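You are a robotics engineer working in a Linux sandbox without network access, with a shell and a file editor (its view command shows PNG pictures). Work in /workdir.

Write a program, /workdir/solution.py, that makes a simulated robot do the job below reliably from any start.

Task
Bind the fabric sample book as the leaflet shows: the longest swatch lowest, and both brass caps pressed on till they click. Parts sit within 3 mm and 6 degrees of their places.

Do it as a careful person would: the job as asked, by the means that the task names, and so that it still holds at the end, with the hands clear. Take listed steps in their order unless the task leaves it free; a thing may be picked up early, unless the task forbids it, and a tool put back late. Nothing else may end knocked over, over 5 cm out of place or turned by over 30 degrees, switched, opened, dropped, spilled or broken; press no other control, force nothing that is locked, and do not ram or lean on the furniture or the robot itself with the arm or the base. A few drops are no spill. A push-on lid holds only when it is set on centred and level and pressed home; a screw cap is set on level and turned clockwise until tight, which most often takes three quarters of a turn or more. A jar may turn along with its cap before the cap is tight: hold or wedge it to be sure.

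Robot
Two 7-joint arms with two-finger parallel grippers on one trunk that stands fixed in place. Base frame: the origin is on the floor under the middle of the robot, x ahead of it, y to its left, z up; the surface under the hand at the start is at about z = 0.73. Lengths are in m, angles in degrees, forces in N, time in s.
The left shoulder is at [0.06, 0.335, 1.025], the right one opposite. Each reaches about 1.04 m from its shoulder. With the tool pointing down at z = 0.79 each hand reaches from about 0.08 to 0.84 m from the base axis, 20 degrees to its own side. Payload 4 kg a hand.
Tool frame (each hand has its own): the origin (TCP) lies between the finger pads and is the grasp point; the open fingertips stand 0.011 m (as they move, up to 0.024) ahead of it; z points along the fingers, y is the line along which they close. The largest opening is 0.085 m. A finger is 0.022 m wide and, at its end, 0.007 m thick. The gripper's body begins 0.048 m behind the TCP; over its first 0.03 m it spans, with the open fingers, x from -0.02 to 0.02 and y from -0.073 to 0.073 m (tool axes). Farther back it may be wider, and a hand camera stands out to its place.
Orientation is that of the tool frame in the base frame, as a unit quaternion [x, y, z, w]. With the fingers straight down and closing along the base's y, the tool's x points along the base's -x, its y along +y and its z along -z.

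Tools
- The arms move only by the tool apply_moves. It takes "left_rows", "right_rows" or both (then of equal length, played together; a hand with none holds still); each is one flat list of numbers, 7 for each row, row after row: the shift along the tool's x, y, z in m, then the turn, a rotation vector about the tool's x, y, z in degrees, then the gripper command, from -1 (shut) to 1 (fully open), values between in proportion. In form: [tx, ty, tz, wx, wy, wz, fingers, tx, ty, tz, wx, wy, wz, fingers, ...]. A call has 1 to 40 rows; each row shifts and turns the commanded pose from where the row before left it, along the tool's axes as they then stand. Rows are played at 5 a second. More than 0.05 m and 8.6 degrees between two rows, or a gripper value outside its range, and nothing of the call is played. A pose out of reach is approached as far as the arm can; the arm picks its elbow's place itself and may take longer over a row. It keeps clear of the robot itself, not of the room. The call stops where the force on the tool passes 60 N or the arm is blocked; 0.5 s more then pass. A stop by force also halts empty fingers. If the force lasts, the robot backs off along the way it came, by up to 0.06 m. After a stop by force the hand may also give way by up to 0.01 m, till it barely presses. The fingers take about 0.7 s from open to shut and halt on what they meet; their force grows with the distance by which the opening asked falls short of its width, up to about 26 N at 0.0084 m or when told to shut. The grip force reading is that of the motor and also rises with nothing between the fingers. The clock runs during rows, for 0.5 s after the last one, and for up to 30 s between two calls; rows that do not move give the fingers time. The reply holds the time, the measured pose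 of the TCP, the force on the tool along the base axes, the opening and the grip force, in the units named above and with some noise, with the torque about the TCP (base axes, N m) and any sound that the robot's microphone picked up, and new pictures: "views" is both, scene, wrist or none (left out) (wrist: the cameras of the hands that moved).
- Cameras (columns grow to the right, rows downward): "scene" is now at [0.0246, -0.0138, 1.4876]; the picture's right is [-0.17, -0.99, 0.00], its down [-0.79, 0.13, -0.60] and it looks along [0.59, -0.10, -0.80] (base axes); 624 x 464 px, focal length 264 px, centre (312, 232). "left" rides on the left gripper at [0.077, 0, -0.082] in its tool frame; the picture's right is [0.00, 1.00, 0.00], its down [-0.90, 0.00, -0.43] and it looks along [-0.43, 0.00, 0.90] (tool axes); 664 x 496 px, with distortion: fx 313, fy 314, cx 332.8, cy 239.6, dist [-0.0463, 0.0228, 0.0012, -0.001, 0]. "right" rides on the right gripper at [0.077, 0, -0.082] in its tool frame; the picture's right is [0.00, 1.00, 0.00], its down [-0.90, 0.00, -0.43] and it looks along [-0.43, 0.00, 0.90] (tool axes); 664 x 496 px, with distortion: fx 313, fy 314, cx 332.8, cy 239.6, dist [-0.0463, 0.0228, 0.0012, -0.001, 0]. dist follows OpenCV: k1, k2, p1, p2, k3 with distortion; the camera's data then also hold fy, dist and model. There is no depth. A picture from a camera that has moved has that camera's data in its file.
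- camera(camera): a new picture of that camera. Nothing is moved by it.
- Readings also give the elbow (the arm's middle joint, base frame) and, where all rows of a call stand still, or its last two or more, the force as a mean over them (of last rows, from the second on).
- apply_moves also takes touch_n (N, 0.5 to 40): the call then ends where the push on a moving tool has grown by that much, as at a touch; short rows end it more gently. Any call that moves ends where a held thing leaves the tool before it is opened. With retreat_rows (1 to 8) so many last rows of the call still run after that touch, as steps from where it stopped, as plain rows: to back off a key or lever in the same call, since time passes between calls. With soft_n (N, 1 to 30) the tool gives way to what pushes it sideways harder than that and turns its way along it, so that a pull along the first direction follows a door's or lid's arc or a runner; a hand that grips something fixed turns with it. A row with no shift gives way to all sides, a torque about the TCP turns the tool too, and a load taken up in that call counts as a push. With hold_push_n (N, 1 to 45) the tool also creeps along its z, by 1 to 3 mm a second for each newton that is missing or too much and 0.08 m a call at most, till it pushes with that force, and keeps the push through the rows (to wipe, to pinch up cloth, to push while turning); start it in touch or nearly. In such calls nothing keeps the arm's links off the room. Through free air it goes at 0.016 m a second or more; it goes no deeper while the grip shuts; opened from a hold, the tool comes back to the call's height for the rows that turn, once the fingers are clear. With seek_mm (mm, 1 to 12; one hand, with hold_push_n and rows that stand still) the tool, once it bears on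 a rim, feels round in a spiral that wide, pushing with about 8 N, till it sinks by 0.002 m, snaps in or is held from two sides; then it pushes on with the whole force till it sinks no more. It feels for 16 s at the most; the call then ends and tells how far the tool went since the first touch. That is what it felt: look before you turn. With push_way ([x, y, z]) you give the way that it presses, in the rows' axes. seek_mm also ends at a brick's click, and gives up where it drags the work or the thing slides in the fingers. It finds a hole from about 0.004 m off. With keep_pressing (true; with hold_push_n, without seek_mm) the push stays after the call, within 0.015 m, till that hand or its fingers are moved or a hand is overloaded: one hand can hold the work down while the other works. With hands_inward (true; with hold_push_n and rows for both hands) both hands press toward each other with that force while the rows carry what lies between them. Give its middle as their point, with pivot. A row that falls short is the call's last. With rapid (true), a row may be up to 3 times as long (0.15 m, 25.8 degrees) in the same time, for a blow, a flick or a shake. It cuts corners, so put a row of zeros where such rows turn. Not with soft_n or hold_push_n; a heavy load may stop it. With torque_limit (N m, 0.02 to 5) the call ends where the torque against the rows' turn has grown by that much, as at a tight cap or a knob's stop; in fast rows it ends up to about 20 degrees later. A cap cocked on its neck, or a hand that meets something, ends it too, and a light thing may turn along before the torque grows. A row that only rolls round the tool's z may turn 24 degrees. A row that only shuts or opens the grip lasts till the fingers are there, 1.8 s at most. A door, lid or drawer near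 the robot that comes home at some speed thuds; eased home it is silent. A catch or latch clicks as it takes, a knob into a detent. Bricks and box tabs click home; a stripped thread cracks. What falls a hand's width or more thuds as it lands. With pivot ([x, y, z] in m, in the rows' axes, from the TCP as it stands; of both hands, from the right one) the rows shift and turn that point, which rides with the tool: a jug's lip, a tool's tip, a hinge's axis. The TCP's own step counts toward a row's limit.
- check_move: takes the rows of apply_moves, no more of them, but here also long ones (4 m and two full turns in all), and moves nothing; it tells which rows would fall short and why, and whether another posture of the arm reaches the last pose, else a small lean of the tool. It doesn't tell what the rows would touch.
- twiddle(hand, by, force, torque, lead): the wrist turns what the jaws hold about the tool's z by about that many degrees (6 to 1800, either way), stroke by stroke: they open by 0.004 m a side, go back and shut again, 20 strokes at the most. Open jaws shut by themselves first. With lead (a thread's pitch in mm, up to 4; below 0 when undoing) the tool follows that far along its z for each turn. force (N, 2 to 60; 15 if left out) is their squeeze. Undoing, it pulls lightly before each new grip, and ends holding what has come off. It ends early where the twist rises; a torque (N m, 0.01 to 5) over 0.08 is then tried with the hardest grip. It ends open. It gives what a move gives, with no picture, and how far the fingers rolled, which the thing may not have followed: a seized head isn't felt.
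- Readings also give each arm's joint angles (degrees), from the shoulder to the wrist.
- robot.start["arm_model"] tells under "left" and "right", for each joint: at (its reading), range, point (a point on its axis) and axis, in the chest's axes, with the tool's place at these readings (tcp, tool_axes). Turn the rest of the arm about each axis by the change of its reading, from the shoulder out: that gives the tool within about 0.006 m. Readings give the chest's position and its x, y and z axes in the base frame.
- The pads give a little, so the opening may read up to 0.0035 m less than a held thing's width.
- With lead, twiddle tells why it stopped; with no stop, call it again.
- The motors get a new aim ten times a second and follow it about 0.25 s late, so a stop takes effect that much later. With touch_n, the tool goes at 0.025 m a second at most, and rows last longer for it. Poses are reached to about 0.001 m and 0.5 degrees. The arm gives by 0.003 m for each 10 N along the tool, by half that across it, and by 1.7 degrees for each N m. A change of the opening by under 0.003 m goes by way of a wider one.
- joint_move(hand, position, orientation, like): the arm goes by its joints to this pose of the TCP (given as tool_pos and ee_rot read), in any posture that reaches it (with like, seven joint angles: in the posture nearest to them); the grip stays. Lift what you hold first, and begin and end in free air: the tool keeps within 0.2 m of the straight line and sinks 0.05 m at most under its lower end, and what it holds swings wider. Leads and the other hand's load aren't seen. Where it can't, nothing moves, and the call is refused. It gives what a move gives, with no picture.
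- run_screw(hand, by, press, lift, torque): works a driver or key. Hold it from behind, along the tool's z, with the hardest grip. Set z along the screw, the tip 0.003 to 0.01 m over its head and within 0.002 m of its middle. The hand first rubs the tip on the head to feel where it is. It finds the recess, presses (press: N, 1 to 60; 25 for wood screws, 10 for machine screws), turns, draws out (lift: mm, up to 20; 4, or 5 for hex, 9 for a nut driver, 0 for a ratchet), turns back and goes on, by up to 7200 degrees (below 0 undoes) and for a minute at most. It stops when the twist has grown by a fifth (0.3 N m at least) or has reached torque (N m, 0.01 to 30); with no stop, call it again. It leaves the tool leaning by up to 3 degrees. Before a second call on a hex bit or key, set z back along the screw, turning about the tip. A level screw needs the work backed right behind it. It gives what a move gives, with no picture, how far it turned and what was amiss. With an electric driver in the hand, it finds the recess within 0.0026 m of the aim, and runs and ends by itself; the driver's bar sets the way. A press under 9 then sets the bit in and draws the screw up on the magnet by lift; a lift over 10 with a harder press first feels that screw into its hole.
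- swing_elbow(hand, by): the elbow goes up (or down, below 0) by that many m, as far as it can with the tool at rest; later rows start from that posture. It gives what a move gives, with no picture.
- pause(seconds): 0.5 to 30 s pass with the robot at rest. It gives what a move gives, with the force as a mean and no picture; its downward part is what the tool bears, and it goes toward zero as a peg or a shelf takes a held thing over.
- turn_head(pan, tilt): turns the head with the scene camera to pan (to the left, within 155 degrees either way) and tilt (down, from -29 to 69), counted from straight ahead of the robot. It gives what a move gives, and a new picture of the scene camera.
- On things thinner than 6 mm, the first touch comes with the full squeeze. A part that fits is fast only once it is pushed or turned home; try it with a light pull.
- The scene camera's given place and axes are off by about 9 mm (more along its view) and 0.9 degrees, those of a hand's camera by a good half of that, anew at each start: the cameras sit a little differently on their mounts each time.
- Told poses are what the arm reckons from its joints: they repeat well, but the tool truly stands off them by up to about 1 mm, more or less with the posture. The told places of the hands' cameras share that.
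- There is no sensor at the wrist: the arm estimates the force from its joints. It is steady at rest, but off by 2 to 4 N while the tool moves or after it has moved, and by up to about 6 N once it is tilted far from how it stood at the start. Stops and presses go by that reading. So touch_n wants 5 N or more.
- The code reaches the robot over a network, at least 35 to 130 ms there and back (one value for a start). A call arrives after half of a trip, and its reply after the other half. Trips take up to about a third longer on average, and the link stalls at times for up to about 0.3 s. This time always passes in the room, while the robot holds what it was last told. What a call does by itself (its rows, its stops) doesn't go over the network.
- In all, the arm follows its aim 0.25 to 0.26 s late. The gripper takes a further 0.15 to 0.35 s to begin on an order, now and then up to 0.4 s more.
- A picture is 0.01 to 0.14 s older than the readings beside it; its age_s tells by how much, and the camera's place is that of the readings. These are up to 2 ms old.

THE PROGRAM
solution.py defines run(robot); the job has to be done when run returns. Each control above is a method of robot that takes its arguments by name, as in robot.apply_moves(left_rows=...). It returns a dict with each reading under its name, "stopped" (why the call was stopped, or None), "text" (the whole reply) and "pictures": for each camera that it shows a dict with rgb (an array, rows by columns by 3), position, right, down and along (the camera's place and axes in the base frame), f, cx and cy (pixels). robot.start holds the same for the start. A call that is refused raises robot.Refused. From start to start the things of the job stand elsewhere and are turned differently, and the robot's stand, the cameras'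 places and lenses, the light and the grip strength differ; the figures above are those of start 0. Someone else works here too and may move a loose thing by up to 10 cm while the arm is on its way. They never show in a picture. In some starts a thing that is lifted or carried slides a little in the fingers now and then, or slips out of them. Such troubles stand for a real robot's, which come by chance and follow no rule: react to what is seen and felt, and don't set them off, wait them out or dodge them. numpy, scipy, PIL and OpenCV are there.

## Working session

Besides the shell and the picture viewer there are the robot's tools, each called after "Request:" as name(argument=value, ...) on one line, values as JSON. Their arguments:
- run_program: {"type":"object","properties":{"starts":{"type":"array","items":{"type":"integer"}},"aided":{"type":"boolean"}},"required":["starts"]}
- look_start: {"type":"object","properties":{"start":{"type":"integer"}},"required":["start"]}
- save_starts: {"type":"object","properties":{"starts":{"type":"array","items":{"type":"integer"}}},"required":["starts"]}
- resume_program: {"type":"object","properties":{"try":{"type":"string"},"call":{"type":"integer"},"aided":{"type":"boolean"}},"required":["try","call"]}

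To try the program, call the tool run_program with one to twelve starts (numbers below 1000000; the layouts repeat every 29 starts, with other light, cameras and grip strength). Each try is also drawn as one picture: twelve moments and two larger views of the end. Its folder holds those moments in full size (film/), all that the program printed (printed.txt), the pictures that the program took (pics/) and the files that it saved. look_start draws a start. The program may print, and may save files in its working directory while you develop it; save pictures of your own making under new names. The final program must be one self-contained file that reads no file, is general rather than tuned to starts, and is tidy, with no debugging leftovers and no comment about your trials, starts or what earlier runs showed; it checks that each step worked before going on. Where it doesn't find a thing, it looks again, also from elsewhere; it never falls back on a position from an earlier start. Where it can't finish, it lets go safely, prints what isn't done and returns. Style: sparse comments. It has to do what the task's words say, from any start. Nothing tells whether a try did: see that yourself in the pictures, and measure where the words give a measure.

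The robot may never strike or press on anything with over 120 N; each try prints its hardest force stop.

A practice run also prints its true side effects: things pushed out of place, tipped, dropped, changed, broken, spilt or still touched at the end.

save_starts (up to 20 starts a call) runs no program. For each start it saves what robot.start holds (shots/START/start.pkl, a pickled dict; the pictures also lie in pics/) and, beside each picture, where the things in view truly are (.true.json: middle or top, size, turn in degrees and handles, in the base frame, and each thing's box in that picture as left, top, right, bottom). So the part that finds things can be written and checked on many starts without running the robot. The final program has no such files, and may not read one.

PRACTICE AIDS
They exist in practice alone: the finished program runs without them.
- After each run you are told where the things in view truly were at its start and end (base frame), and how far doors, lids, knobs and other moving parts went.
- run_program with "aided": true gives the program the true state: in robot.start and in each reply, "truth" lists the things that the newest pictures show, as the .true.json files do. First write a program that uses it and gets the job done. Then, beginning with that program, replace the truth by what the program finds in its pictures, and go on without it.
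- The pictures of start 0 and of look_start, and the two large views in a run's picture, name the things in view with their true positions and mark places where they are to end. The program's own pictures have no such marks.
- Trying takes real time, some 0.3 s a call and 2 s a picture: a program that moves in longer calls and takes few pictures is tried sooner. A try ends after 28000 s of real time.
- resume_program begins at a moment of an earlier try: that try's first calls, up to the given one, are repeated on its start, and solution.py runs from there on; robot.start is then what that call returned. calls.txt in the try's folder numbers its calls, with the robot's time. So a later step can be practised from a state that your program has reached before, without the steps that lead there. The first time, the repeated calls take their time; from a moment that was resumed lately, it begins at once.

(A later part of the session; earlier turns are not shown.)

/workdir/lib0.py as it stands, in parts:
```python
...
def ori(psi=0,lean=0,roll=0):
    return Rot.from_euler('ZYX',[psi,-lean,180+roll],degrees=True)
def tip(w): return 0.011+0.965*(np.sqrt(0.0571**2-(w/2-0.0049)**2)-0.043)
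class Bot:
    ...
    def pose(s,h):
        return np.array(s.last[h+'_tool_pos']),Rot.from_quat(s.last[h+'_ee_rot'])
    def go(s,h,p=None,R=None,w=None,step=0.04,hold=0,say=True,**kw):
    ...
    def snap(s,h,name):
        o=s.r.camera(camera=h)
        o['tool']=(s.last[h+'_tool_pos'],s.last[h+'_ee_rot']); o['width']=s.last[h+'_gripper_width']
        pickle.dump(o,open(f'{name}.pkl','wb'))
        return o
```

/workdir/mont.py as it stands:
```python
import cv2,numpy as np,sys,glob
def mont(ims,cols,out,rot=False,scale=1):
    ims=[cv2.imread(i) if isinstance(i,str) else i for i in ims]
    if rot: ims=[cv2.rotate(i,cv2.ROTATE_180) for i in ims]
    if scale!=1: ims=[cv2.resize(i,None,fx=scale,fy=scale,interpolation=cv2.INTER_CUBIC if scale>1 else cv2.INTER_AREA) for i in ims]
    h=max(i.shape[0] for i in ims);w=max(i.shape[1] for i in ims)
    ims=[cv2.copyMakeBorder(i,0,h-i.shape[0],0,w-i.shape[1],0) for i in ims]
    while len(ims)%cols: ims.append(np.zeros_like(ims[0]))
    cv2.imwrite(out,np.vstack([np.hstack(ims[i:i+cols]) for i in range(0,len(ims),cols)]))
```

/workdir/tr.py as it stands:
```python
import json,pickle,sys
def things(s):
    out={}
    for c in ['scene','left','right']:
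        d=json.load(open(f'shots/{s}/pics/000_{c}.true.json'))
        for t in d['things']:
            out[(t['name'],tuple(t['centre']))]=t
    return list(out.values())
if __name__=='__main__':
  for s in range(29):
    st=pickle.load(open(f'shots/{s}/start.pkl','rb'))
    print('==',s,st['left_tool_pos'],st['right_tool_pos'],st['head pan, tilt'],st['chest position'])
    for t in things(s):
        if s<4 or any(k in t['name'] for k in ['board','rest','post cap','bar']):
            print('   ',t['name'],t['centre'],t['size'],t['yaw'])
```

View /workdir/v/a.png

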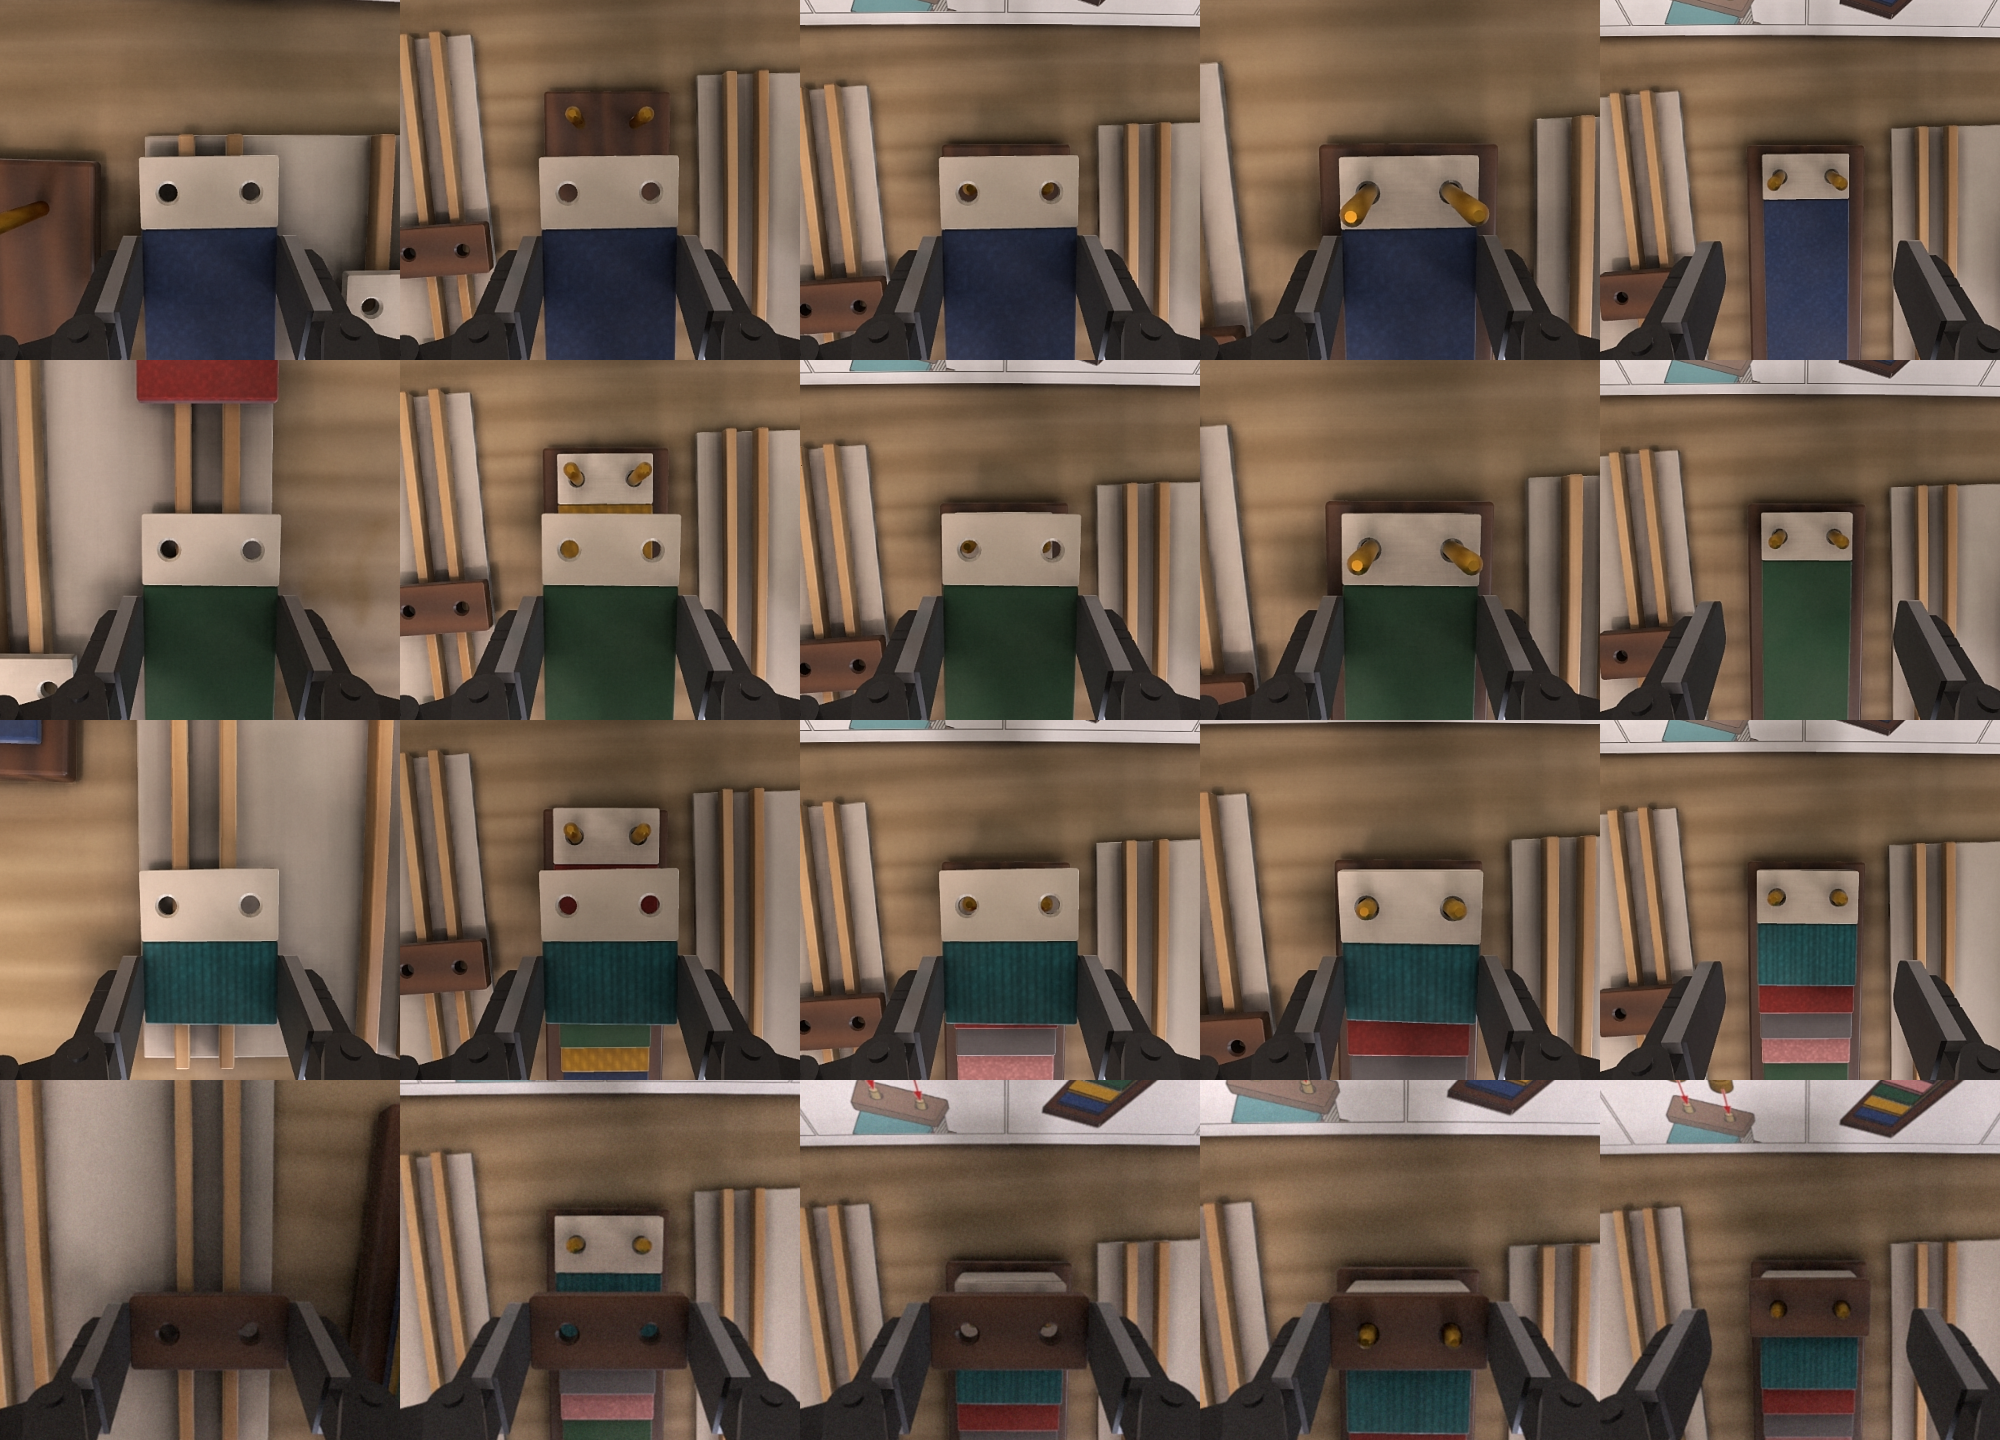

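```bash
cd /workdir; cat > body.py <<'E'
def run(robot):
    b=Bot(robot)
    b.g={'left':0.7,'right':0.5}
    park={'left':[0.45,0.35,0.95],'right':[0.45,-0.35,0.95]}
    Z=np.array([0,0,1.]);X=np.array([1.,0,0])
    lean=20;L=np.radians(lean);W=0.015
    low=tip(W)*np.cos(L)+0.011*np.sin(L); back=tip(W)*np.sin(L)-0.011*np.cos(L)+0.008
    for h,c,post in [('left',[0.475,0.095,0],[0.762,-0.034,0]),('right',[0.514,-0.276,0],[0.762,-0.064,0])]:
        p=np.array(c)-X*back+Z*(0.732+low)
        b.go(h,[p[0],p[1],0.84],ori(0,lean),w=0.03); b.go(h,p+Z*0.03,hold=2); b.snap(h,h+'_0')
        b.go(h,p,step=0.01,touch_n=6)
        b.go(h,w=0.0); b.go(h,hold=1); b.snap(h,h+'_1')
        zc=0.802+low
        b.go(h,[p[0],p[1],zc],step=0.02)
        q=np.array(post)-X*back
        b.go(h,q-X*0.025+Z*zc,hold=2); b.snap(h,h+'_2')
        t=q+Z*(zc-0.007); b.go(h,t,hold=2)
        for i in range(2):
            b.aim[h]=(b.pose(h)[0],b.aim[h][1]); b.go(h,t,hold=1)
        b.snap(h,h+'_3')
        for i in range(22):
            o=b.go(h,t-Z*0.001*(i+1),hold=2)
            if i==0 or 'click' in o['text']: print(o['text'],o.keys())
            if o[h+'_force'][2]>35 or 'click' in o['text']: break
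        b.snap(h,h+'_4')
        b.go(h,b.aim[h][0]-Z*0.001,hold=2); b.go(h,b.aim[h][0]-Z*0.001,hold=2)
        b.go(h,w=0.024); b.go(h,q+Z*0.83,step=0.02,hold=2); o=b.snap(h,h+'_5')
        print([(x['name'][:18],x['centre'],x['yaw'],x['tilt'],x['foot_top_z']) for x in o['truth'] if 'cap' in x['name'] or 'book' in x['name']])
        b.go(h,park[h])
E
cat lib0.py body.py > solution.py
```

```text
(no output)
```

Request:
resume_program(try="runs/007_start0", call=160, aided=true)

```text
start 0: the program ran to its end; ended at 286 s after 86 calls; force stops 0; side effects: none; picture: runs/008_start0/film.png
truly, at the start (base frame, m): sample book back board middle [0.692, -0.048, 0.76], turned -90.0 degrees; blue twill swatch middle [0.704, -0.129, 0.744], turned -88.0 degrees; yellow tweed swatch middle [0.726, 0.125, 0.744], turned -86.0 degrees; green velvet swatch middle [0.565, -0.211, 0.744], turned -88.0 degrees; pink linen swatch middle [0.575, 0.038, 0.744], turned -86.0 degrees; grey wool swatch middle [0.562, 0.113, 0.744], turned -86.0 degrees; red canvas swatch middle [0.705, -0.205, 0.744], turned -88.0 degrees; teal corduroy swatch middle [0.542, -0.136, 0.744], turned -88.0 degrees; sample book clamp bar middle [0.692, 0.047, 0.746], turned -86.0 degrees; brass post cap middle [0.475, 0.095, 0.736], turned 8.0 degrees; brass post cap middle [0.514, -0.276, 0.736], turned -169.0 degrees; ribbed card rest middle [0.659, 0.082, 0.736], turned -86.0 degrees; black screw foot middle [0.715, -0.485, 0.841], turned -90.0 degrees; ribbed card rest middle [0.643, -0.17, 0.736], turned -88.0 degrees; grey leg baluster middle [0.715, -0.485, 0.796], turned -90.0 degrees; dark leg collar middle [0.715, -0.485, 0.778], turned -90.0 degrees
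truly, at the end (base frame, m): sample book back board middle [0.694, -0.048, 0.76], turned -90.0 degrees; blue twill swatch middle [0.696, -0.049, 0.744], turned -90.0 degrees; yellow tweed swatch middle [0.705, -0.048, 0.749], turned -90.0 degrees; green velvet swatch middle [0.714, -0.048, 0.753], turned -90.0 degrees; pink linen swatch middle [0.722, -0.048, 0.758], turned -90.0 degrees; grey wool swatch middle [0.731, -0.048, 0.762], turned -90.0 degrees; red canvas swatch middle [0.739, -0.048, 0.767], turned -90.0 degrees; teal corduroy swatch middle [0.748, -0.049, 0.771], turned -91.0 degrees; sample book clamp bar middle [0.764, -0.049, 0.777], turned -90.0 degrees; brass post cap middle [0.764, -0.034, 0.789], turned 4.0 degrees; black screw foot middle [0.715, -0.485, 0.841], turned -90.0 degrees; grey leg baluster middle [0.715, -0.485, 0.796], turned -90.0 degrees; ribbed card rest middle [0.643, -0.17, 0.736], turned -88.0 degrees; dark leg collar middle [0.715, -0.485, 0.778], turned -90.0 degrees; split grey bobbin middle [0.715, -0.485, 0.76], turned -90.0 degrees; new beech bobbin middle [0.775, -0.355, 0.742], turned -90.0 degrees
34 -0.15 -0.06] F [0.0, -0.7, 1.2] w 0.0148 25.3  t 263.2 []
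right go [ 0.7559 -0.064   0.8108] err [ 0.7 -0.3  1.7] [-0.34 -0.15 -0.06] F [0.1, -0.3, 1.9] w 0.0148 25.6  t 264.4 []
right go [ 0.7559 -0.064   0.8098] err [ 0.7 -0.3  2.6] [-0.34 -0.17 -0.06] F [0.0, -0.5, 3.3] w 0.0148 25.9  t 265.6 []
right go [ 0.7559 -0.064   0.8088] err [ 0.8 -0.2  3.5] [-0.34 -0.17 -0.06] F [0.0, -0.5, 4.7] w 0.0148 25.9  t 266.8 []
right go [ 0.7559 -0.064   0.8078] err [ 1.  -0.1  4.5] [-0.34 -0.28 -0.06] F [-0.5, -0.8, 5.7] w 0.0148 25.9  t 267.9 []
right go [ 0.7559 -0.064   0.8068] err [ 1.2 -0.1  5.5] [-0.34 -0.28 -0.06] F [-1.6, -1.1, 6.9] w 0.0148 25.7  t 269.1 []
right go [ 0.7559 -0.064   0.8058] err [ 1.2 -0.1  6.4] [-0.32 -0.39 -0.17] F [-0.9, -1.0, 7.5] w 0.0148 26.3  t 270.3 []
right go [ 0.7559 -0.064   0.8048] err [ 1.2 -0.1  7.4] [-0.32 -0.51 -0.17] F [-1.3, -1.4, 8.6] w 0.0148 26.0  t 271.4 []
right go [ 0.7559 -0.064   0.8038] err [ 1.2 -0.1  8.3] [-0.32 -0.51 -0.17] F [-2.1, -1.7, 9.9] w 0.0148 25.5  t 272.6 []
right go [ 0.7559 -0.064   0.8028] err [ 1.1 -0.3  9.2] [-0.32 -0.51 -0.17] F [-2.5, -1.8, 10.9] w 0.0148 26.4  t 273.8 []
right go [ 0.7559 -0.064   0.8018] err [ 1.1 -0.5  9.2] [-0.23 -0.39 -0.04] F [-4.0, -2.6, 11.4] w 0.0148 25.7  t 275.0 ['heard: snap']
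right go [ 0.7559 -0.064   0.8008] err [ 1.  -0.5 10.2] [-0.34 -0.62 -0.06] F [-3.6, -3.0, 12.1] w 0.0148 26.2  t 276.2 []
right go [ 0.7559 -0.064   0.7998] err [ 1.5 -0.4 10.9] [-0.23 -0.51 -0.04] F [-4.8, -3.1, 12.6] w 0.0148 25.7  t 277.4 []
right go [ 0.7559 -0.064   0.7988] err [ 1.3 -0.2 11.5] [-0.23 -0.62 -0.04] F [-4.2, -2.8, 12.7] w 0.0148 25.7  t 278.6 []
right go [ 0.7559 -0.064   0.7978] err [ 1.8 -0.2 11.3] [-0.23 -0.73 -0.04] F [-3.8, -2.7, 12.5] w 0.0148 25.8  t 279.8 []
right go [ 0.7559 -0.064   0.7978] err [ 1.7 -0.5 11. ] [-0.25 -0.62  0.07] F [-0.5, -0.6, -0.3] w 0.0236 0.1  t 281.4 []
right go [ 0.7559 -0.064   0.83  ] err [ 0.3 -0.2  1.7] [-0.11 -0.17 -0.02] F [-1.1, 0.1, 0.0] w 0.0236 0.2  t 282.8 []
[('sample book back b', [0.694, -0.048, 0.76], -90.0, 0, [0.73, 0.79]), ('sample book clamp ', [0.764, -0.049, 0.777], -90.0, 0, [0.773, 0.781]), ('brass post cap', [0.764, -0.034, 0.789], 4.0, 0, [0.782, 0.795]), ('brass post cap', [0.764, -0.064, 0.789], -172.0, 0, [0.782, 0.795]), ('sample book leafle', [0.942, -0.048, 0.863], -90.0, 0, [0.73, 0.995])]
right go [ 0.45 -0.35  0.95] err [-0.5  0.4  2.7] [-0.13 -0.39  0.09] F [-0.2, 0.8, -0.5] w 0.0236 0.0  t 285.6 []
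```

```bash
cd /workdir; d=$(ls -d runs/* | tail -1); echo $d; grep -v -E '^(left|right)_|^chest|^head|^clock' $d/printed.txt | cut -c1-400 | sed 's/err \(\[[^]]*\]\) \[[^]]*\]/err \1/'
```

```text
runs/008_start0
left go [0.4689 0.095  0.84  ] err [0.1 0.5 0. ] F [-0.4, 0.0, -0.3] w 0.0301 0.1  t 189.4 []
left go [0.4689 0.095  0.7888] err [ 0.4  0.5 -0.2] F [-1.0, -0.6, -2.2] w 0.0301 0.1  t 190.8 []
left go [0.4689 0.095  0.7588] err [-0.   0.3 -0.8] F [-2.5, 0.4, -1.5] w 0.0301 0.0  t 192.6 []
left go [0.4689 0.095  0.7588] err [-0.3  0.6 -0.3] F [-2.7, 0.7, 0.0] w 0.0148 25.9  t 193.8 []
left go [0.4689 0.095  0.7588] err [-0.3  0.6 -0.3] F [-2.4, 0.7, 0.0] w 0.0148 25.9  t 194.8 []
left go [0.4689 0.095  0.8288] err [-0.2  0.6  0.4] F [-2.2, 0.2, -1.8] w 0.0148 26.6  t 196.2 []
left go [ 0.7309 -0.034   0.8288] err [-0.2 -0.6  0.4] F [-1.5, 1.1, -1.8] w 0.0148 25.8  t 198.8 []
left go [ 0.7559 -0.034   0.8218] err [-0.1  0.5  0.4] F [-0.2, -0.2, -1.5] w 0.0148 25.5  t 200.2 []
left go [ 0.7559 -0.034   0.8218] err [ 0.3 -1.1  0.4] F [-0.1, -1.4, -1.6] w 0.0148 25.7  t 201.2 []
left go [ 0.7559 -0.034   0.8218] err [-0.2  0.6 -0.7] F [-0.8, -1.4, -2.1] w 0.0148 25.4  t 202.2 []
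left go [ 0.7559 -0.034   0.8208] err [-0.3  0.5 -0.9] F [-0.6, -0.5, -2.5] w 0.0148 26.1  t 203.5 []
left joints allow a turn about the tool's z of: [220.0, -150.0]
left go [ 0.7559 -0.034   0.8198] err [-0.4  0.4 -0.9] F [-2.3, 0.4, -2.3] w 0.0148 26.4  t 204.7 []
left go [ 0.7559 -0.034   0.8188] err [-0.3  0.4  0.2] F [-2.1, 0.5, -2.6] w 0.0148 25.3  t 205.8 []
left go [ 0.7559 -0.034   0.8178] err [-0.2  0.4 -0. ] F [-1.7, -0.3, -0.8] w 0.0148 25.6  t 207.0 []
left go [ 0.7559 -0.034   0.8168] err [-0.2  0.5 -0. ] F [-1.2, 0.5, -1.2] w 0.0148 25.7  t 208.2 []
left go [ 0.7559 -0.034   0.8158] err [-0.1  0.5 -0.1] F [-0.8, 0.2, 0.5] w 0.0148 26.0  t 209.4 []
left go [ 0.7559 -0.034   0.8148] err [-0.2  0.8 -0.3] F [-1.9, 0.5, -0.8] w 0.0148 26.3  t 210.6 []
left go [ 0.7559 -0.034   0.8138] err [ 0.1  0.5 -0.2] F [-2.8, -0.4, -0.4] w 0.0148 26.1  t 211.7 []
left go [ 0.7559 -0.034   0.8128] err [-0.1  0.6 -0.3] F [-2.8, -2.8, -0.8] w 0.0148 25.9  t 212.9 []
left go [ 0.7559 -0.034   0.8118] err [-0.   0.5  0.3] F [-0.4, -3.2, -1.3] w 0.0148 25.5  t 214.1 []
left go [ 0.7559 -0.034   0.8108] err [-0.   0.5  1.2] F [-1.1, -2.4, -1.0] w 0.0148 25.6  t 215.2 []
left go [ 0.7559 -0.034   0.8098] err [0.1 0.4 2.2] F [-2.2, -0.9, -0.1] w 0.0148 26.0  t 216.4 []
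left go [ 0.7559 -0.034   0.8088] err [0.3 0.3 3.2] F [-3.0, -0.6, 2.3] w 0.0148 25.9  t 217.6 []
left go [ 0.7559 -0.034   0.8078] err [0.4 0.3 4.2] F [-3.5, 0.7, 2.3] w 0.0148 26.3  t 218.8 []
left go [ 0.7559 -0.034   0.8068] err [0.5 0.3 5.1] F [-4.6, 1.1, 3.4] w 0.0148 25.6  t 219.9 []
left go [ 0.7559 -0.034   0.8058] err [0.6 0.3 6.1] F [-5.8, 1.5, 4.7] w 0.0148 25.8  t 221.1 []
left go [ 0.7559 -0.034   0.8048] err [0.7 0.3 7. ] F [-5.8, 1.6, 6.2] w 0.0148 25.6  t 222.3 []
left go [ 0.7559 -0.034   0.8038] err [0.7 0.2 8. ] F [-6.2, 1.6, 6.5] w 0.0148 25.2  t 223.5 []
left go [ 0.7559 -0.034   0.8028] err [0.7 0.2 9. ] F [-4.2, 0.6, 8.8] w 0.0148 25.6  t 224.7 []
left go [ 0.7559 -0.034   0.8018] err [0.5 0.5 8.8] F [-5.3, 1.0, 9.1] w 0.0148 26.0  t 225.8 ['heard: snap']
left go [ 0.7559 -0.034   0.8008] err [0.9 0.5 9.8] F [-5.9, 1.8, 10.0] w 0.0148 26.1  t 227.0 []
left go [ 0.7559 -0.034   0.7998] err [ 0.8  0.5 10.7] F [-5.5, 1.1, 10.2] w 0.0148 25.8  t 228.2 []
left go [ 0.7559 -0.034   0.7988] err [ 1.   0.3 11. ] F [-7.3, 1.3, 11.1] w 0.0148 25.7  t 229.4 []
left go [ 0.7559 -0.034   0.7978] err [ 1.2  0.3 11.3] F [-6.0, 0.7, 11.1] w 0.0148 26.0  t 230.6 []
left go [ 0.7559 -0.034   0.7978] err [ 1.1  0.3 11. ] F [-2.6, -0.3, -1.6] w 0.0236 0.0  t 232.2 []
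left go [ 0.7559 -0.034   0.83  ] err [-0.   0.2  0.4] F [0.2, -0.5, -0.6] w 0.0236 0.0  t 233.6 []
[('sample book back b', [0.693, -0.049, 0.76], -91.0, 0, [0.73, 0.79]), ('sample book clamp ', [0.763, -0.049, 0.777], -90.0, 0, [0.773, 0.781]), ('brass post cap', [0.763, -0.034, 0.789], 3.0, 0, [0.782, 0.795]), ('brass post cap', [0.514, -0.276, 0.736], -169.0, 0, [0.73, 0.743]), ('sample book leafle', [0.942, -0.048, 0.863], -90.0, 0, [0.73, 0.995])]
left go [0.45 0.35 0.95] err [0.  0.9 0.5] F [-0.5, 0.0, -1.6] w 0.0236 0.1  t 237.1 []
right go [ 0.5079 -0.276   0.84  ] err [-0.  -0.6 -0.6] F [-1.1, -1.6, 1.2] w 0.0304 0.1  t 238.4 []
right go [ 0.5079 -0.276   0.7888] err [ 0.4 -1.1 -0.1] F [0.7, -0.3, 1.5] w 0.0304 0.0  t 239.8 []
right go [ 0.5079 -0.276   0.7588] err [-0.  -0.7 -0.1] F [-0.2, -0.3, 1.4] w 0.0304 0.1  t 241.8 []
right go [ 0.5079 -0.276   0.7588] err [ 0.1 -0.7 -0.1] F [-0.1, -0.5, 1.0] w 0.0148 25.8  t 243.0 []
right go [ 0.5079 -0.276   0.7588] err [ 0.1 -0.7 -0.1] F [-0.3, -0.4, 1.0] w 0.0148 25.6  t 244.0 []
right go [ 0.5079 -0.276   0.8288] err [ 0.3 -0.8  0.1] F [0.1, -0.7, -0.7] w 0.0148 26.1  t 245.6 []
right go [ 0.7309 -0.064   0.8288] err [-0.6 -0.8 -0.3] F [-1.0, -0.4, 0.5] w 0.0148 25.7  t 248.2 []
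right go [ 0.7559 -0.064   0.8218] err [ 0.1 -0.6 -0.1] F [-0.7, -0.5, 1.0] w 0.0148 26.2  t 249.4 []
right go [ 0.7559 -0.064   0.8218] err [ 0.1  0.5 -0.3] F [-0.3, -0.9, 1.0] w 0.0148 25.6  t 250.4 []
right go [ 0.7559 -0.064   0.8218] err [-0.  -0.8  0.7] F [-0.7, -0.5, 0.1] w 0.0148 25.6  t 251.4 []
right go [ 0.7559 -0.064   0.8208] err [-0.1 -0.5  0.6] F [-0.2, -0.2, 0.5] w 0.0148 25.9  t 252.7 []
right joints allow a turn about the tool's z of: [170.0, -230.0]
right go [ 0.7559 -0.064   0.8198] err [-0.  -0.5  0.4] F [0.1, -0.9, 0.6] w 0.0148 25.5  t 253.8 []
right go [ 0.7559 -0.064   0.8188] err [-0.3 -0.7  0.1] F [-0.3, -0.7, 0.4] w 0.0148 26.0  t 255.0 []
right go [ 0.7559 -0.064   0.8178] err [-0.2 -0.6 -0. ] F [0.6, -1.2, 1.4] w 0.0148 25.8  t 256.2 []
right go [ 0.7559 -0.064   0.8168] err [-0.2 -0.5  0.3] F [0.6, -1.3, 1.1] w 0.0148 26.0  t 257.3 []
right go [ 0.7559 -0.064   0.8158] err [-0.2 -0.5  1.4] F [0.4, -1.2, 0.9] w 0.0148 25.6  t 258.5 []
right go [ 0.7559 -0.064   0.8148] err [ 0.4 -0.5  0.6] F [0.7, -1.0, 1.7] w 0.0148 26.1  t 259.7 []
right go [ 0.7559 -0.064   0.8138] err [ 0.4 -0.4  0.2] F [-0.1, -1.0, 1.3] w 0.0148 25.9  t 260.9 []
right go [ 0.7559 -0.064   0.8128] err [ 0.4 -0.4  1.1] F [-0.6, -0.8, 1.2] w 0.0148 25.2  t 262.0 []
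right go [ 0.7559 -0.064   0.8118] err [ 0.4 -0.5  1.3] F [0.0, -0.7, 1.2] w 0.0148 25.3  t 263.2 []
right go [ 0.7559 -0.064   0.8108] err [ 0.7 -0.3  1.7] F [0.1, -0.3, 1.9] w 0.0148 25.6  t 264.4 []
right go [ 0.7559 -0.064   0.8098] err [ 0.7 -0.3  2.6] F [0.0, -0.5, 3.3] w 0.0148 25.9  t 265.6 []
right go [ 0.7559 -0.064   0.8088] err [ 0.8 -0.2  3.5] F [0.0, -0.5, 4.7] w 0.0148 25.9  t 266.8 []
right go [ 0.7559 -0.064   0.8078] err [ 1.  -0.1  4.5] F [-0.5, -0.8, 5.7] w 0.0148 25.9  t 267.9 []
right go [ 0.7559 -0.064   0.8068] err [ 1.2 -0.1  5.5] F [-1.6, -1.1, 6.9] w 0.0148 25.7  t 269.1 []
right go [ 0.7559 -0.064   0.8058] err [ 1.2 -0.1  6.4] F [-0.9, -1.0, 7.5] w 0.0148 26.3  t 270.3 []
right go [ 0.7559 -0.064   0.8048] err [ 1.2 -0.1  7.4] F [-1.3, -1.4, 8.6] w 0.0148 26.0  t 271.4 []
right go [ 0.7559 -0.064   0.8038] err [ 1.2 -0.1  8.3] F [-2.1, -1.7, 9.9] w 0.0148 25.5  t 272.6 []
right go [ 0.7559 -0.064   0.8028] err [ 1.1 -0.3  9.2] F [-2.5, -1.8, 10.9] w 0.0148 26.4  t 273.8 []
right go [ 0.7559 -0.064   0.8018] err [ 1.1 -0.5  9.2] F [-4.0, -2.6, 11.4] w 0.0148 25.7  t 275.0 ['heard: snap']
right go [ 0.7559 -0.064   0.8008] err [ 1.  -0.5 10.2] F [-3.6, -3.0, 12.1] w 0.0148 26.2  t 276.2 []
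right go [ 0.7559 -0.064   0.7998] err [ 1.5 -0.4 10.9] F [-4.8, -3.1, 12.6] w 0.0148 25.7  t 277.4 []
right go [ 0.7559 -0.064   0.7988] err [ 1.3 -0.2 11.5] F [-4.2, -2.8, 12.7] w 0.0148 25.7  t 278.6 []
right go [ 0.7559 -0.064   0.7978] err [ 1.8 -0.2 11.3] F [-3.8, -2.7, 12.5] w 0.0148 25.8  t 279.8 []
right go [ 0.7559 -0.064   0.7978] err [ 1.7 -0.5 11. ] F [-0.5, -0.6, -0.3] w 0.0236 0.1  t 281.4 []
right go [ 0.7559 -0.064   0.83  ] err [ 0.3 -0.2  1.7] F [-1.1, 0.1, 0.0] w 0.0236 0.2  t 282.8 []
[('sample book back b', [0.694, -0.048, 0.76], -90.0, 0, [0.73, 0.79]), ('sample book clamp ', [0.764, -0.049, 0.777], -90.0, 0, [0.773, 0.781]), ('brass post cap', [0.764, -0.034, 0.789], 4.0, 0, [0.782, 0.795]), ('brass post cap', [0.764, -0.064, 0.789], -172.0, 0, [0.782, 0.795]), ('sample book leafle', [0.942, -0.048, 0.863], -90.0, 0, [0.73, 0.995])]
right go [ 0.45 -0.35  0.95] err [-0.5  0.4  2.7] F [-0.2, 0.8, -0.5] w 0.0236 0.0  t 285.6 []
```

```bash
cd /workdir; python3 -c "
from mont import *
import pickle
def L(n): return list(pickle.load(open(f'runs/008_start0/{n}.pkl','rb'))['pictures'].values())[0]['rgb'][130:400,230:430,::-1].copy()
mont([L(f'{n}_{k}') for n in ['left','right'] for k in [0,1,2,3,5]],5,'v/a.png',scale=2)"
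```

```text
(no output)
```

View /workdir/v/a.png

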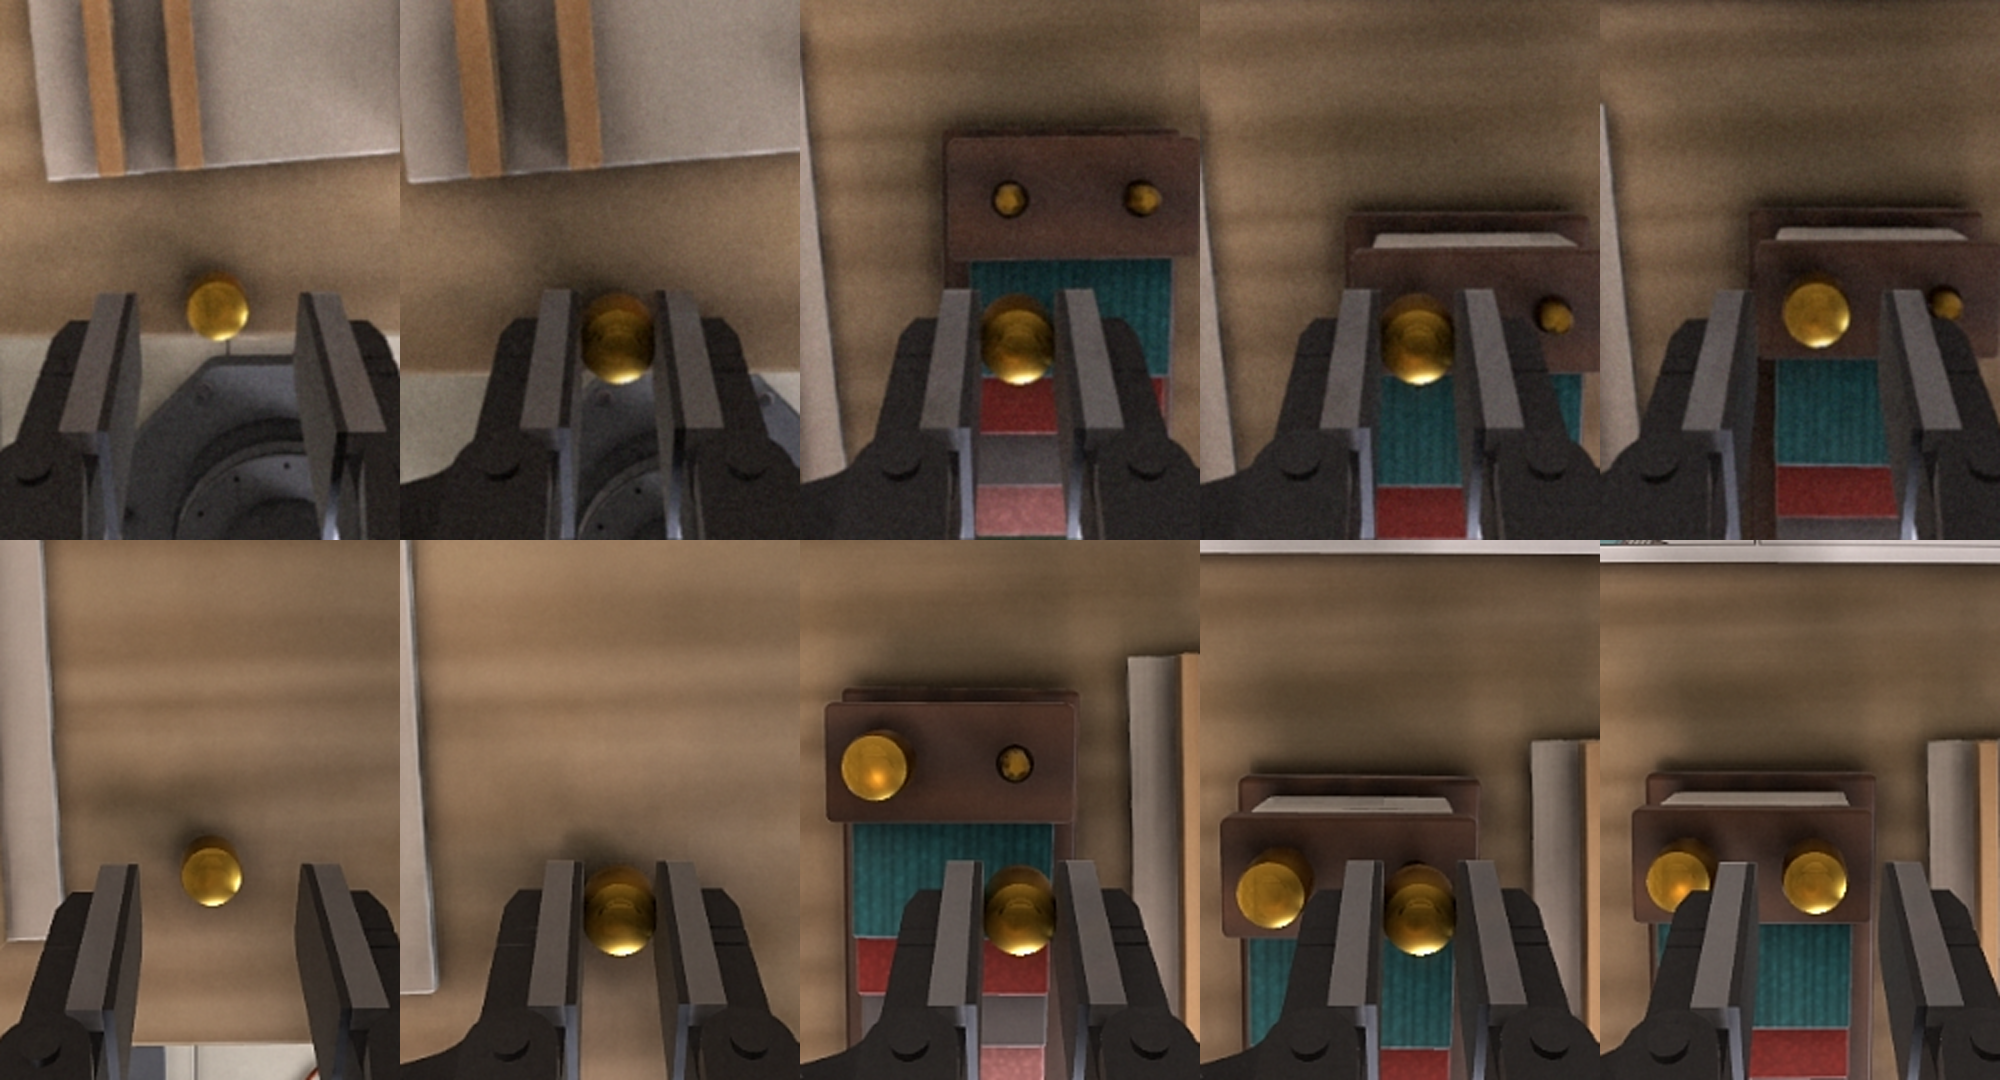

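```bash
cd /workdir; mkdir -p src; cat > src/a_geom.py <<'E'
"""Binds the fabric sample book: seven swatches, longest first, the clamp bar, two snap caps."""
import itertools
from collections import namedtuple

import cv2
import numpy as np
from scipy.optimize import least_squares
from scipy.spatial.transform import Rotation

MM = 0.001
UP = np.array([0.0, 0.0, 1.0])
NOMINAL_TABLE = 0.73

# The kit. A plate's frame lies midway between its holes, on its underside, with x toward the
# header's end; the board's lies between the posts on its top; a cap's lies in its mouth.
Plate = namedtuple("Plate", "name front back half low high tint")


def swatch(name, length, tint):
    return Plate(name + " swatch", 13 * MM, (13 - length) * MM, 25 * MM, 0.0, 4.5 * MM, np.array(tint))


# A tint is the logarithm of the fabric's colour over that of the white header card.
SWATCHES = [
    swatch("blue", 160, (-1.30, -1.00, -0.50)),
    swatch("yellow", 143, (-0.20, -0.45, -1.30)),
    swatch("green", 126, (-1.25, -0.70, -0.95)),
    swatch("pink", 109, (-0.05, -0.35, -0.25)),
    swatch("grey", 92, (-0.55, -0.50, -0.40)),
    swatch("red", 75, (-0.45, -1.40, -1.25)),
    swatch("teal", 58, (-1.45, -0.55, -0.45)),
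]
BAR = Plate("clamp bar", 14 * MM, -14 * MM, 29 * MM, 0.0, 8 * MM, None)
BOARD = Plate("back board", 18 * MM, -158 * MM, 35 * MM, -12 * MM, 0.0, None)
LAYERS = SWATCHES + [BAR]
HEADER = 13 * MM
HOLES = np.array([[0, 15, 0], [0, -15, 0]]) * MM
HOLE_RADIUS = 3.5 * MM
REST_HEIGHT = 12 * MM
POST_HEIGHT = 48 * MM
POST_SHAPE = np.array([(39.5, 3.0), (44.0, 3.0), (46.5, 2.4), (48.0, 1.5)]) * MM
CAP_SHAPE = np.array([(0.0, 7.4), (10.5, 7.4), (12.0, 6.3), (13.0, 3.0)]) * MM
CAP_RADIUS, CAP_HEIGHT = 7.4 * MM, 13 * MM


def frame(pos=(0, 0, 0), yaw=0.0, turn=None):
    pose = np.eye(4)
    pose[:3, :3] = (Rotation.from_euler("z", yaw, degrees=True) if turn is None else turn).as_matrix()
    pose[:3, 3] = pos
    return pose


def carry(pose, points):
    return np.asarray(points) @ pose[:3, :3].T + pose[:3, 3]


def shifted(pose, by):
    return frame(by) @ pose


def inverse(pose):
    return np.linalg.inv(pose)


def rotation(pose):
    return Rotation.from_matrix(pose[:3, :3])


def yaw_of(pose):
    return float(np.degrees(np.arctan2(pose[1, 0], pose[0, 0])))


def tilt_of(pose):
    return float(np.degrees(np.arccos(np.clip(pose[2, 2], -1, 1))))


def wrap(angle, period=360.0):
    return (angle + period / 2) % period - period / 2


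def gap(one, other):
    return float(np.linalg.norm(one[:3, 3] - other[:3, 3]))


def angle_between(one, other):
    return float(np.degrees((rotation(one).inv() * rotation(other)).magnitude()))


def grid(xs, ys, zs):
    return np.array(list(itertools.product(xs, ys, zs)), float)


def circle(radius, count):
    angles = np.arange(count) * 2 * np.pi / count
    return radius * np.stack([np.cos(angles), np.sin(angles), 0 * angles], 1)


def finger_reach(width):
    """How far the fingertips stand ahead of the TCP; they swing on a parallel linkage."""
    return 11 * MM + 0.965 * (np.sqrt(0.0571 ** 2 - (width / 2 - 4.9 * MM) ** 2) - 0.043)


def finger_boxes(width):
    """Corner points of convex pieces that cover both fingers, in the tool frame."""
    tip, boxes = finger_reach(width), []
    sections = [(0, 11, 7), (19, 11, 11), (36, 14, 14), (45, 19, 31), (75, 19, 36)]
    for side in (1, -1):
        rings = [grid((-x * MM, x * MM), (side * width / 2, side * (width / 2 + y * MM)), [tip - z * MM])
                 for z, x, y in sections]
        boxes += [np.vstack(pair) for pair in zip(rings, rings[1:])]
    return boxes


E
cat > src/b_view.py <<'E'
class View:
    """One picture of a hand camera, with the correction of its mount."""

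    def __init__(self, picture, tool, width, mount):
        self.picture, self.tool, self.width = picture, tool, width
        axes = np.array([picture["right"], picture["down"], picture["along"]]).T
        self.told = frame(picture["position"], turn=Rotation.from_matrix(axes))
        smooth = cv2.GaussianBlur(np.asarray(picture["rgb"], np.float32), (0, 0), 0.7)
        self.colour = np.log(smooth + 10)
        self.brass = np.log((smooth[..., 0] + smooth[..., 1]) / 2 + 10) - self.colour[..., 2]
        self.set_mount(mount)

    def set_mount(self, mount):
        self.pose = self.mounted(mount)
        self.eye = self.pose[:3, 3]
        self.clear = np.ones(self.brass.shape, np.float32)
        self.clear[:3] = self.clear[-3:] = self.clear[:, :3] = self.clear[:, -3:] = 0
        body = grid((-0.03, 0.03), (-0.07, 0.07), (-0.06, -0.04))
        for box in finger_boxes(self.width) + [body]:
            self.paint(self.clear, carry(self.tool, box))
        if not np.any(mount):
            self.clear = cv2.erode(self.clear, np.ones((15, 15), np.uint8))

    def mounted(self, mount):
        return self.told @ frame(mount[:3], turn=Rotation.from_rotvec(mount[3:]))

    def paint(self, mask, points):
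        """Blanks the convex outline of these points."""
        hull = cv2.convexHull(np.round(self.project(points, lens=False)).astype(np.int32))
        cv2.fillConvexPoly(mask, hull, 0)

    def project(self, points, pose=None, lens=True):
        pose, pic = self.pose if pose is None else pose, self.picture
        local = (points - pose[:3, 3]) @ pose[:3, :3]
        depth = np.maximum(local[..., 2], 0.01)
        x, y = local[..., 0] / depth, local[..., 1] / depth
        k1, k2, p1, p2, k3 = pic.get("dist", (0,) * 5)
        r2 = np.minimum(x * x + y * y, 2.0 if lens else 1.0)
        gain = 1 + r2 * (k1 + r2 * (k2 + r2 * k3))
        x, y = (x * gain + 2 * p1 * x * y + p2 * (r2 + 2 * x * x), y * gain + p1 * (r2 + 2 * y * y) + 2 * p2 * x * y)
        return np.stack([pic["f"] * x + pic["cx"], pic.get("fy", pic["f"]) * y + pic["cy"]], -1)

    def pixel_size(self, point):
        return float(np.linalg.norm(point - self.eye)) / self.picture["f"]

    def read(self, image, pixels):
        flat = np.asarray(pixels, np.float32).reshape(-1, pixels.shape[-2], 2)
        values = cv2.remap(image, flat, None, cv2.INTER_LINEAR, borderMode=cv2.BORDER_REPLICATE)
        return values.reshape(pixels.shape[:-1] + image.shape[2:])

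    def look_up(self, image, points):
        """The image's values at those of the points that are in sight."""
        pixels = self.project(points)
        return self.read(image, pixels)[self.read(self.clear, pixels) > 0.99]

    def raised(self, point, height):
        """The point at this height on the line of sight through the given one."""
        return self.eye + (point - self.eye) * (height - self.eye[2]) / (point[2] - self.eye[2])


class Plan:
    """A view redrawn from straight above, true to scale at one height."""

    def __init__(self, view, height, cell):
        self.cell, self.height = cell, height
        span = min(1.25 * (view.eye[2] - height), 0.45)
        self.corner = view.eye[:2] - span
        steps = np.arange(int(2 * span / cell)) * cell
        points = np.stack(np.broadcast_arrays(self.corner[0] + steps[None], self.corner[1] + steps[:, None], height), -1)
        pixels = view.project(points)
        self.colour, self.brass = view.read(view.colour, pixels), view.read(view.brass, pixels)
        self.clear = (view.read(view.clear, pixels) > 0.99).astype(np.uint8)

    def point(self, column, row):
        return np.array([self.corner[0] + column * self.cell, self.corner[1] + row * self.cell, self.height])

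    def ring(self, image, radius, count):
        return np.stack([np.roll(image, (int(round(y)), int(round(x))), (0, 1))
                         for x, y, _ in circle(radius / self.cell, count)])

    def peaks(self, score, floor, apart, most):
        size = int(apart / self.cell) | 1
        rows, columns = np.nonzero((score > floor) & (score >= cv2.dilate(score, np.ones((size, size), np.uint8))))
        order = np.argsort(-score[rows, columns])[:most]
        return [(self.point(columns[i], rows[i]), float(score[rows[i], columns[i]])) for i in order]


E
cat > off.py <<'E'
import pickle,glob,numpy as np,cv2,sys,types,json
from scipy.spatial.transform import Rotation
from mont import mont
from tr import things
S=types.ModuleType('S')
exec(compile(''.join(open(f).read() for f in sorted(glob.glob('/workdir/src/[a-z]_*.py'))),'S','exec'),S.__dict__)
def startview(s,h):
    st=pickle.load(open(f'shots/{s}/start.pkl','rb'))
    return S.View(st['pictures'][h],S.frame(st[h+'_tool_pos'],turn=Rotation.from_quat(st[h+'_ee_rot'])),st[h+'_gripper_width'],np.zeros(6))
def oldview(f,mount=np.zeros(6)):
    o=pickle.load(open(f,'rb')); p=list(o['pictures'].values())[0]
    return S.View(p,S.frame(o['tool'][0],turn=Rotation.from_quat(o['tool'][1])),o['width'],mount)
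def truepose(t):
    a=t['yaw']+90; c=np.array(t['centre'],float)
    if 'swatch' in t['name']: return S.frame(c,a)@S.frame([t['size'][1]/2-0.013,0,-0.002])
    if 'board' in t['name']: return S.frame(c,a)@S.frame([0.07,0,-0.018])
    if 'bar' in t['name']: return S.frame(c,a)@S.frame([0,0,-0.004])
    return S.frame(c,a)@S.frame([0,0,-0.0063])
def bgr(v): return np.ascontiguousarray(v.picture['rgb'][:,:,::-1])
E
cat > t1.py <<'E'
from off import *
c=pickle.load(open('cal0r.pkl','rb'))[:6]
ims=[]
for f in ['005_start0/o2','007_start0/green_2','008_start0/right_2']:
    v=oldview(f'runs/{f}.pkl',c); im=bgr(v); cs,_=cv2.findContours((v.clear<0.5).astype(np.uint8),cv2.RETR_LIST,cv2.CHAIN_APPROX_NONE); cv2.drawContours(im,cs,-1,(0,255,0),1); ims.append(im)
mont(ims,3,'v/a.png')
for s in range(29):
    T=things(s); B=truepose([t for t in T if 'board' in t['name']][0]); out=[]
    for t in T:
        if 'swatch' in t['name'] or 'bar' in t['name']:
            P=truepose(t); q=S.carry(np.linalg.inv(P)@B,S.HOLES); k=np.argmin(abs(q[:,1]))
            if abs(q[k,1])<0.07 and -0.1<q[k,0]<0.03: out.append((t['name'][:6],np.round(q[k,:2]*1000).tolist()))
            for u in T:
                if 'post cap' in u['name']:
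                    q=S.carry(np.linalg.inv(P),np.array(u['centre']))
                    if abs(q[1])<0.06 and -0.07<q[0]<0.03: out.append((t['name'][:6],'cap',np.round(q[:2]*1000).tolist()))
    print(s,out,end='; ')
E
python3 t1.py
```

```text
0 [('blue t', [-7.0, 64.0])]; 1 []; 2 []; 3 []; 4 [('blue t', [-38.0, 62.0])]; 5 []; 6 []; 7 [('teal c', 'cap', [0.0, 58.0])]; 8 [('blue t', [4.0, 64.0])]; 9 [('grey w', 'cap', [-9.0, 53.0])]; 10 [('teal c', [13.0, 65.0])]; 11 []; 12 []; 13 [('blue t', [-32.0, 62.0])]; 14 []; 15 []; 16 [('grey w', 'cap', [-30.0, 52.0])]; 17 [('blue t', [-27.0, 66.0])]; 18 []; 19 []; 20 []; 21 [('blue t', [-45.0, 69.0])]; 22 []; 23 []; 24 []; 25 [('grey w', 'cap', [22.0, 56.0])]; 26 []; 27 []; 28 []; 
```

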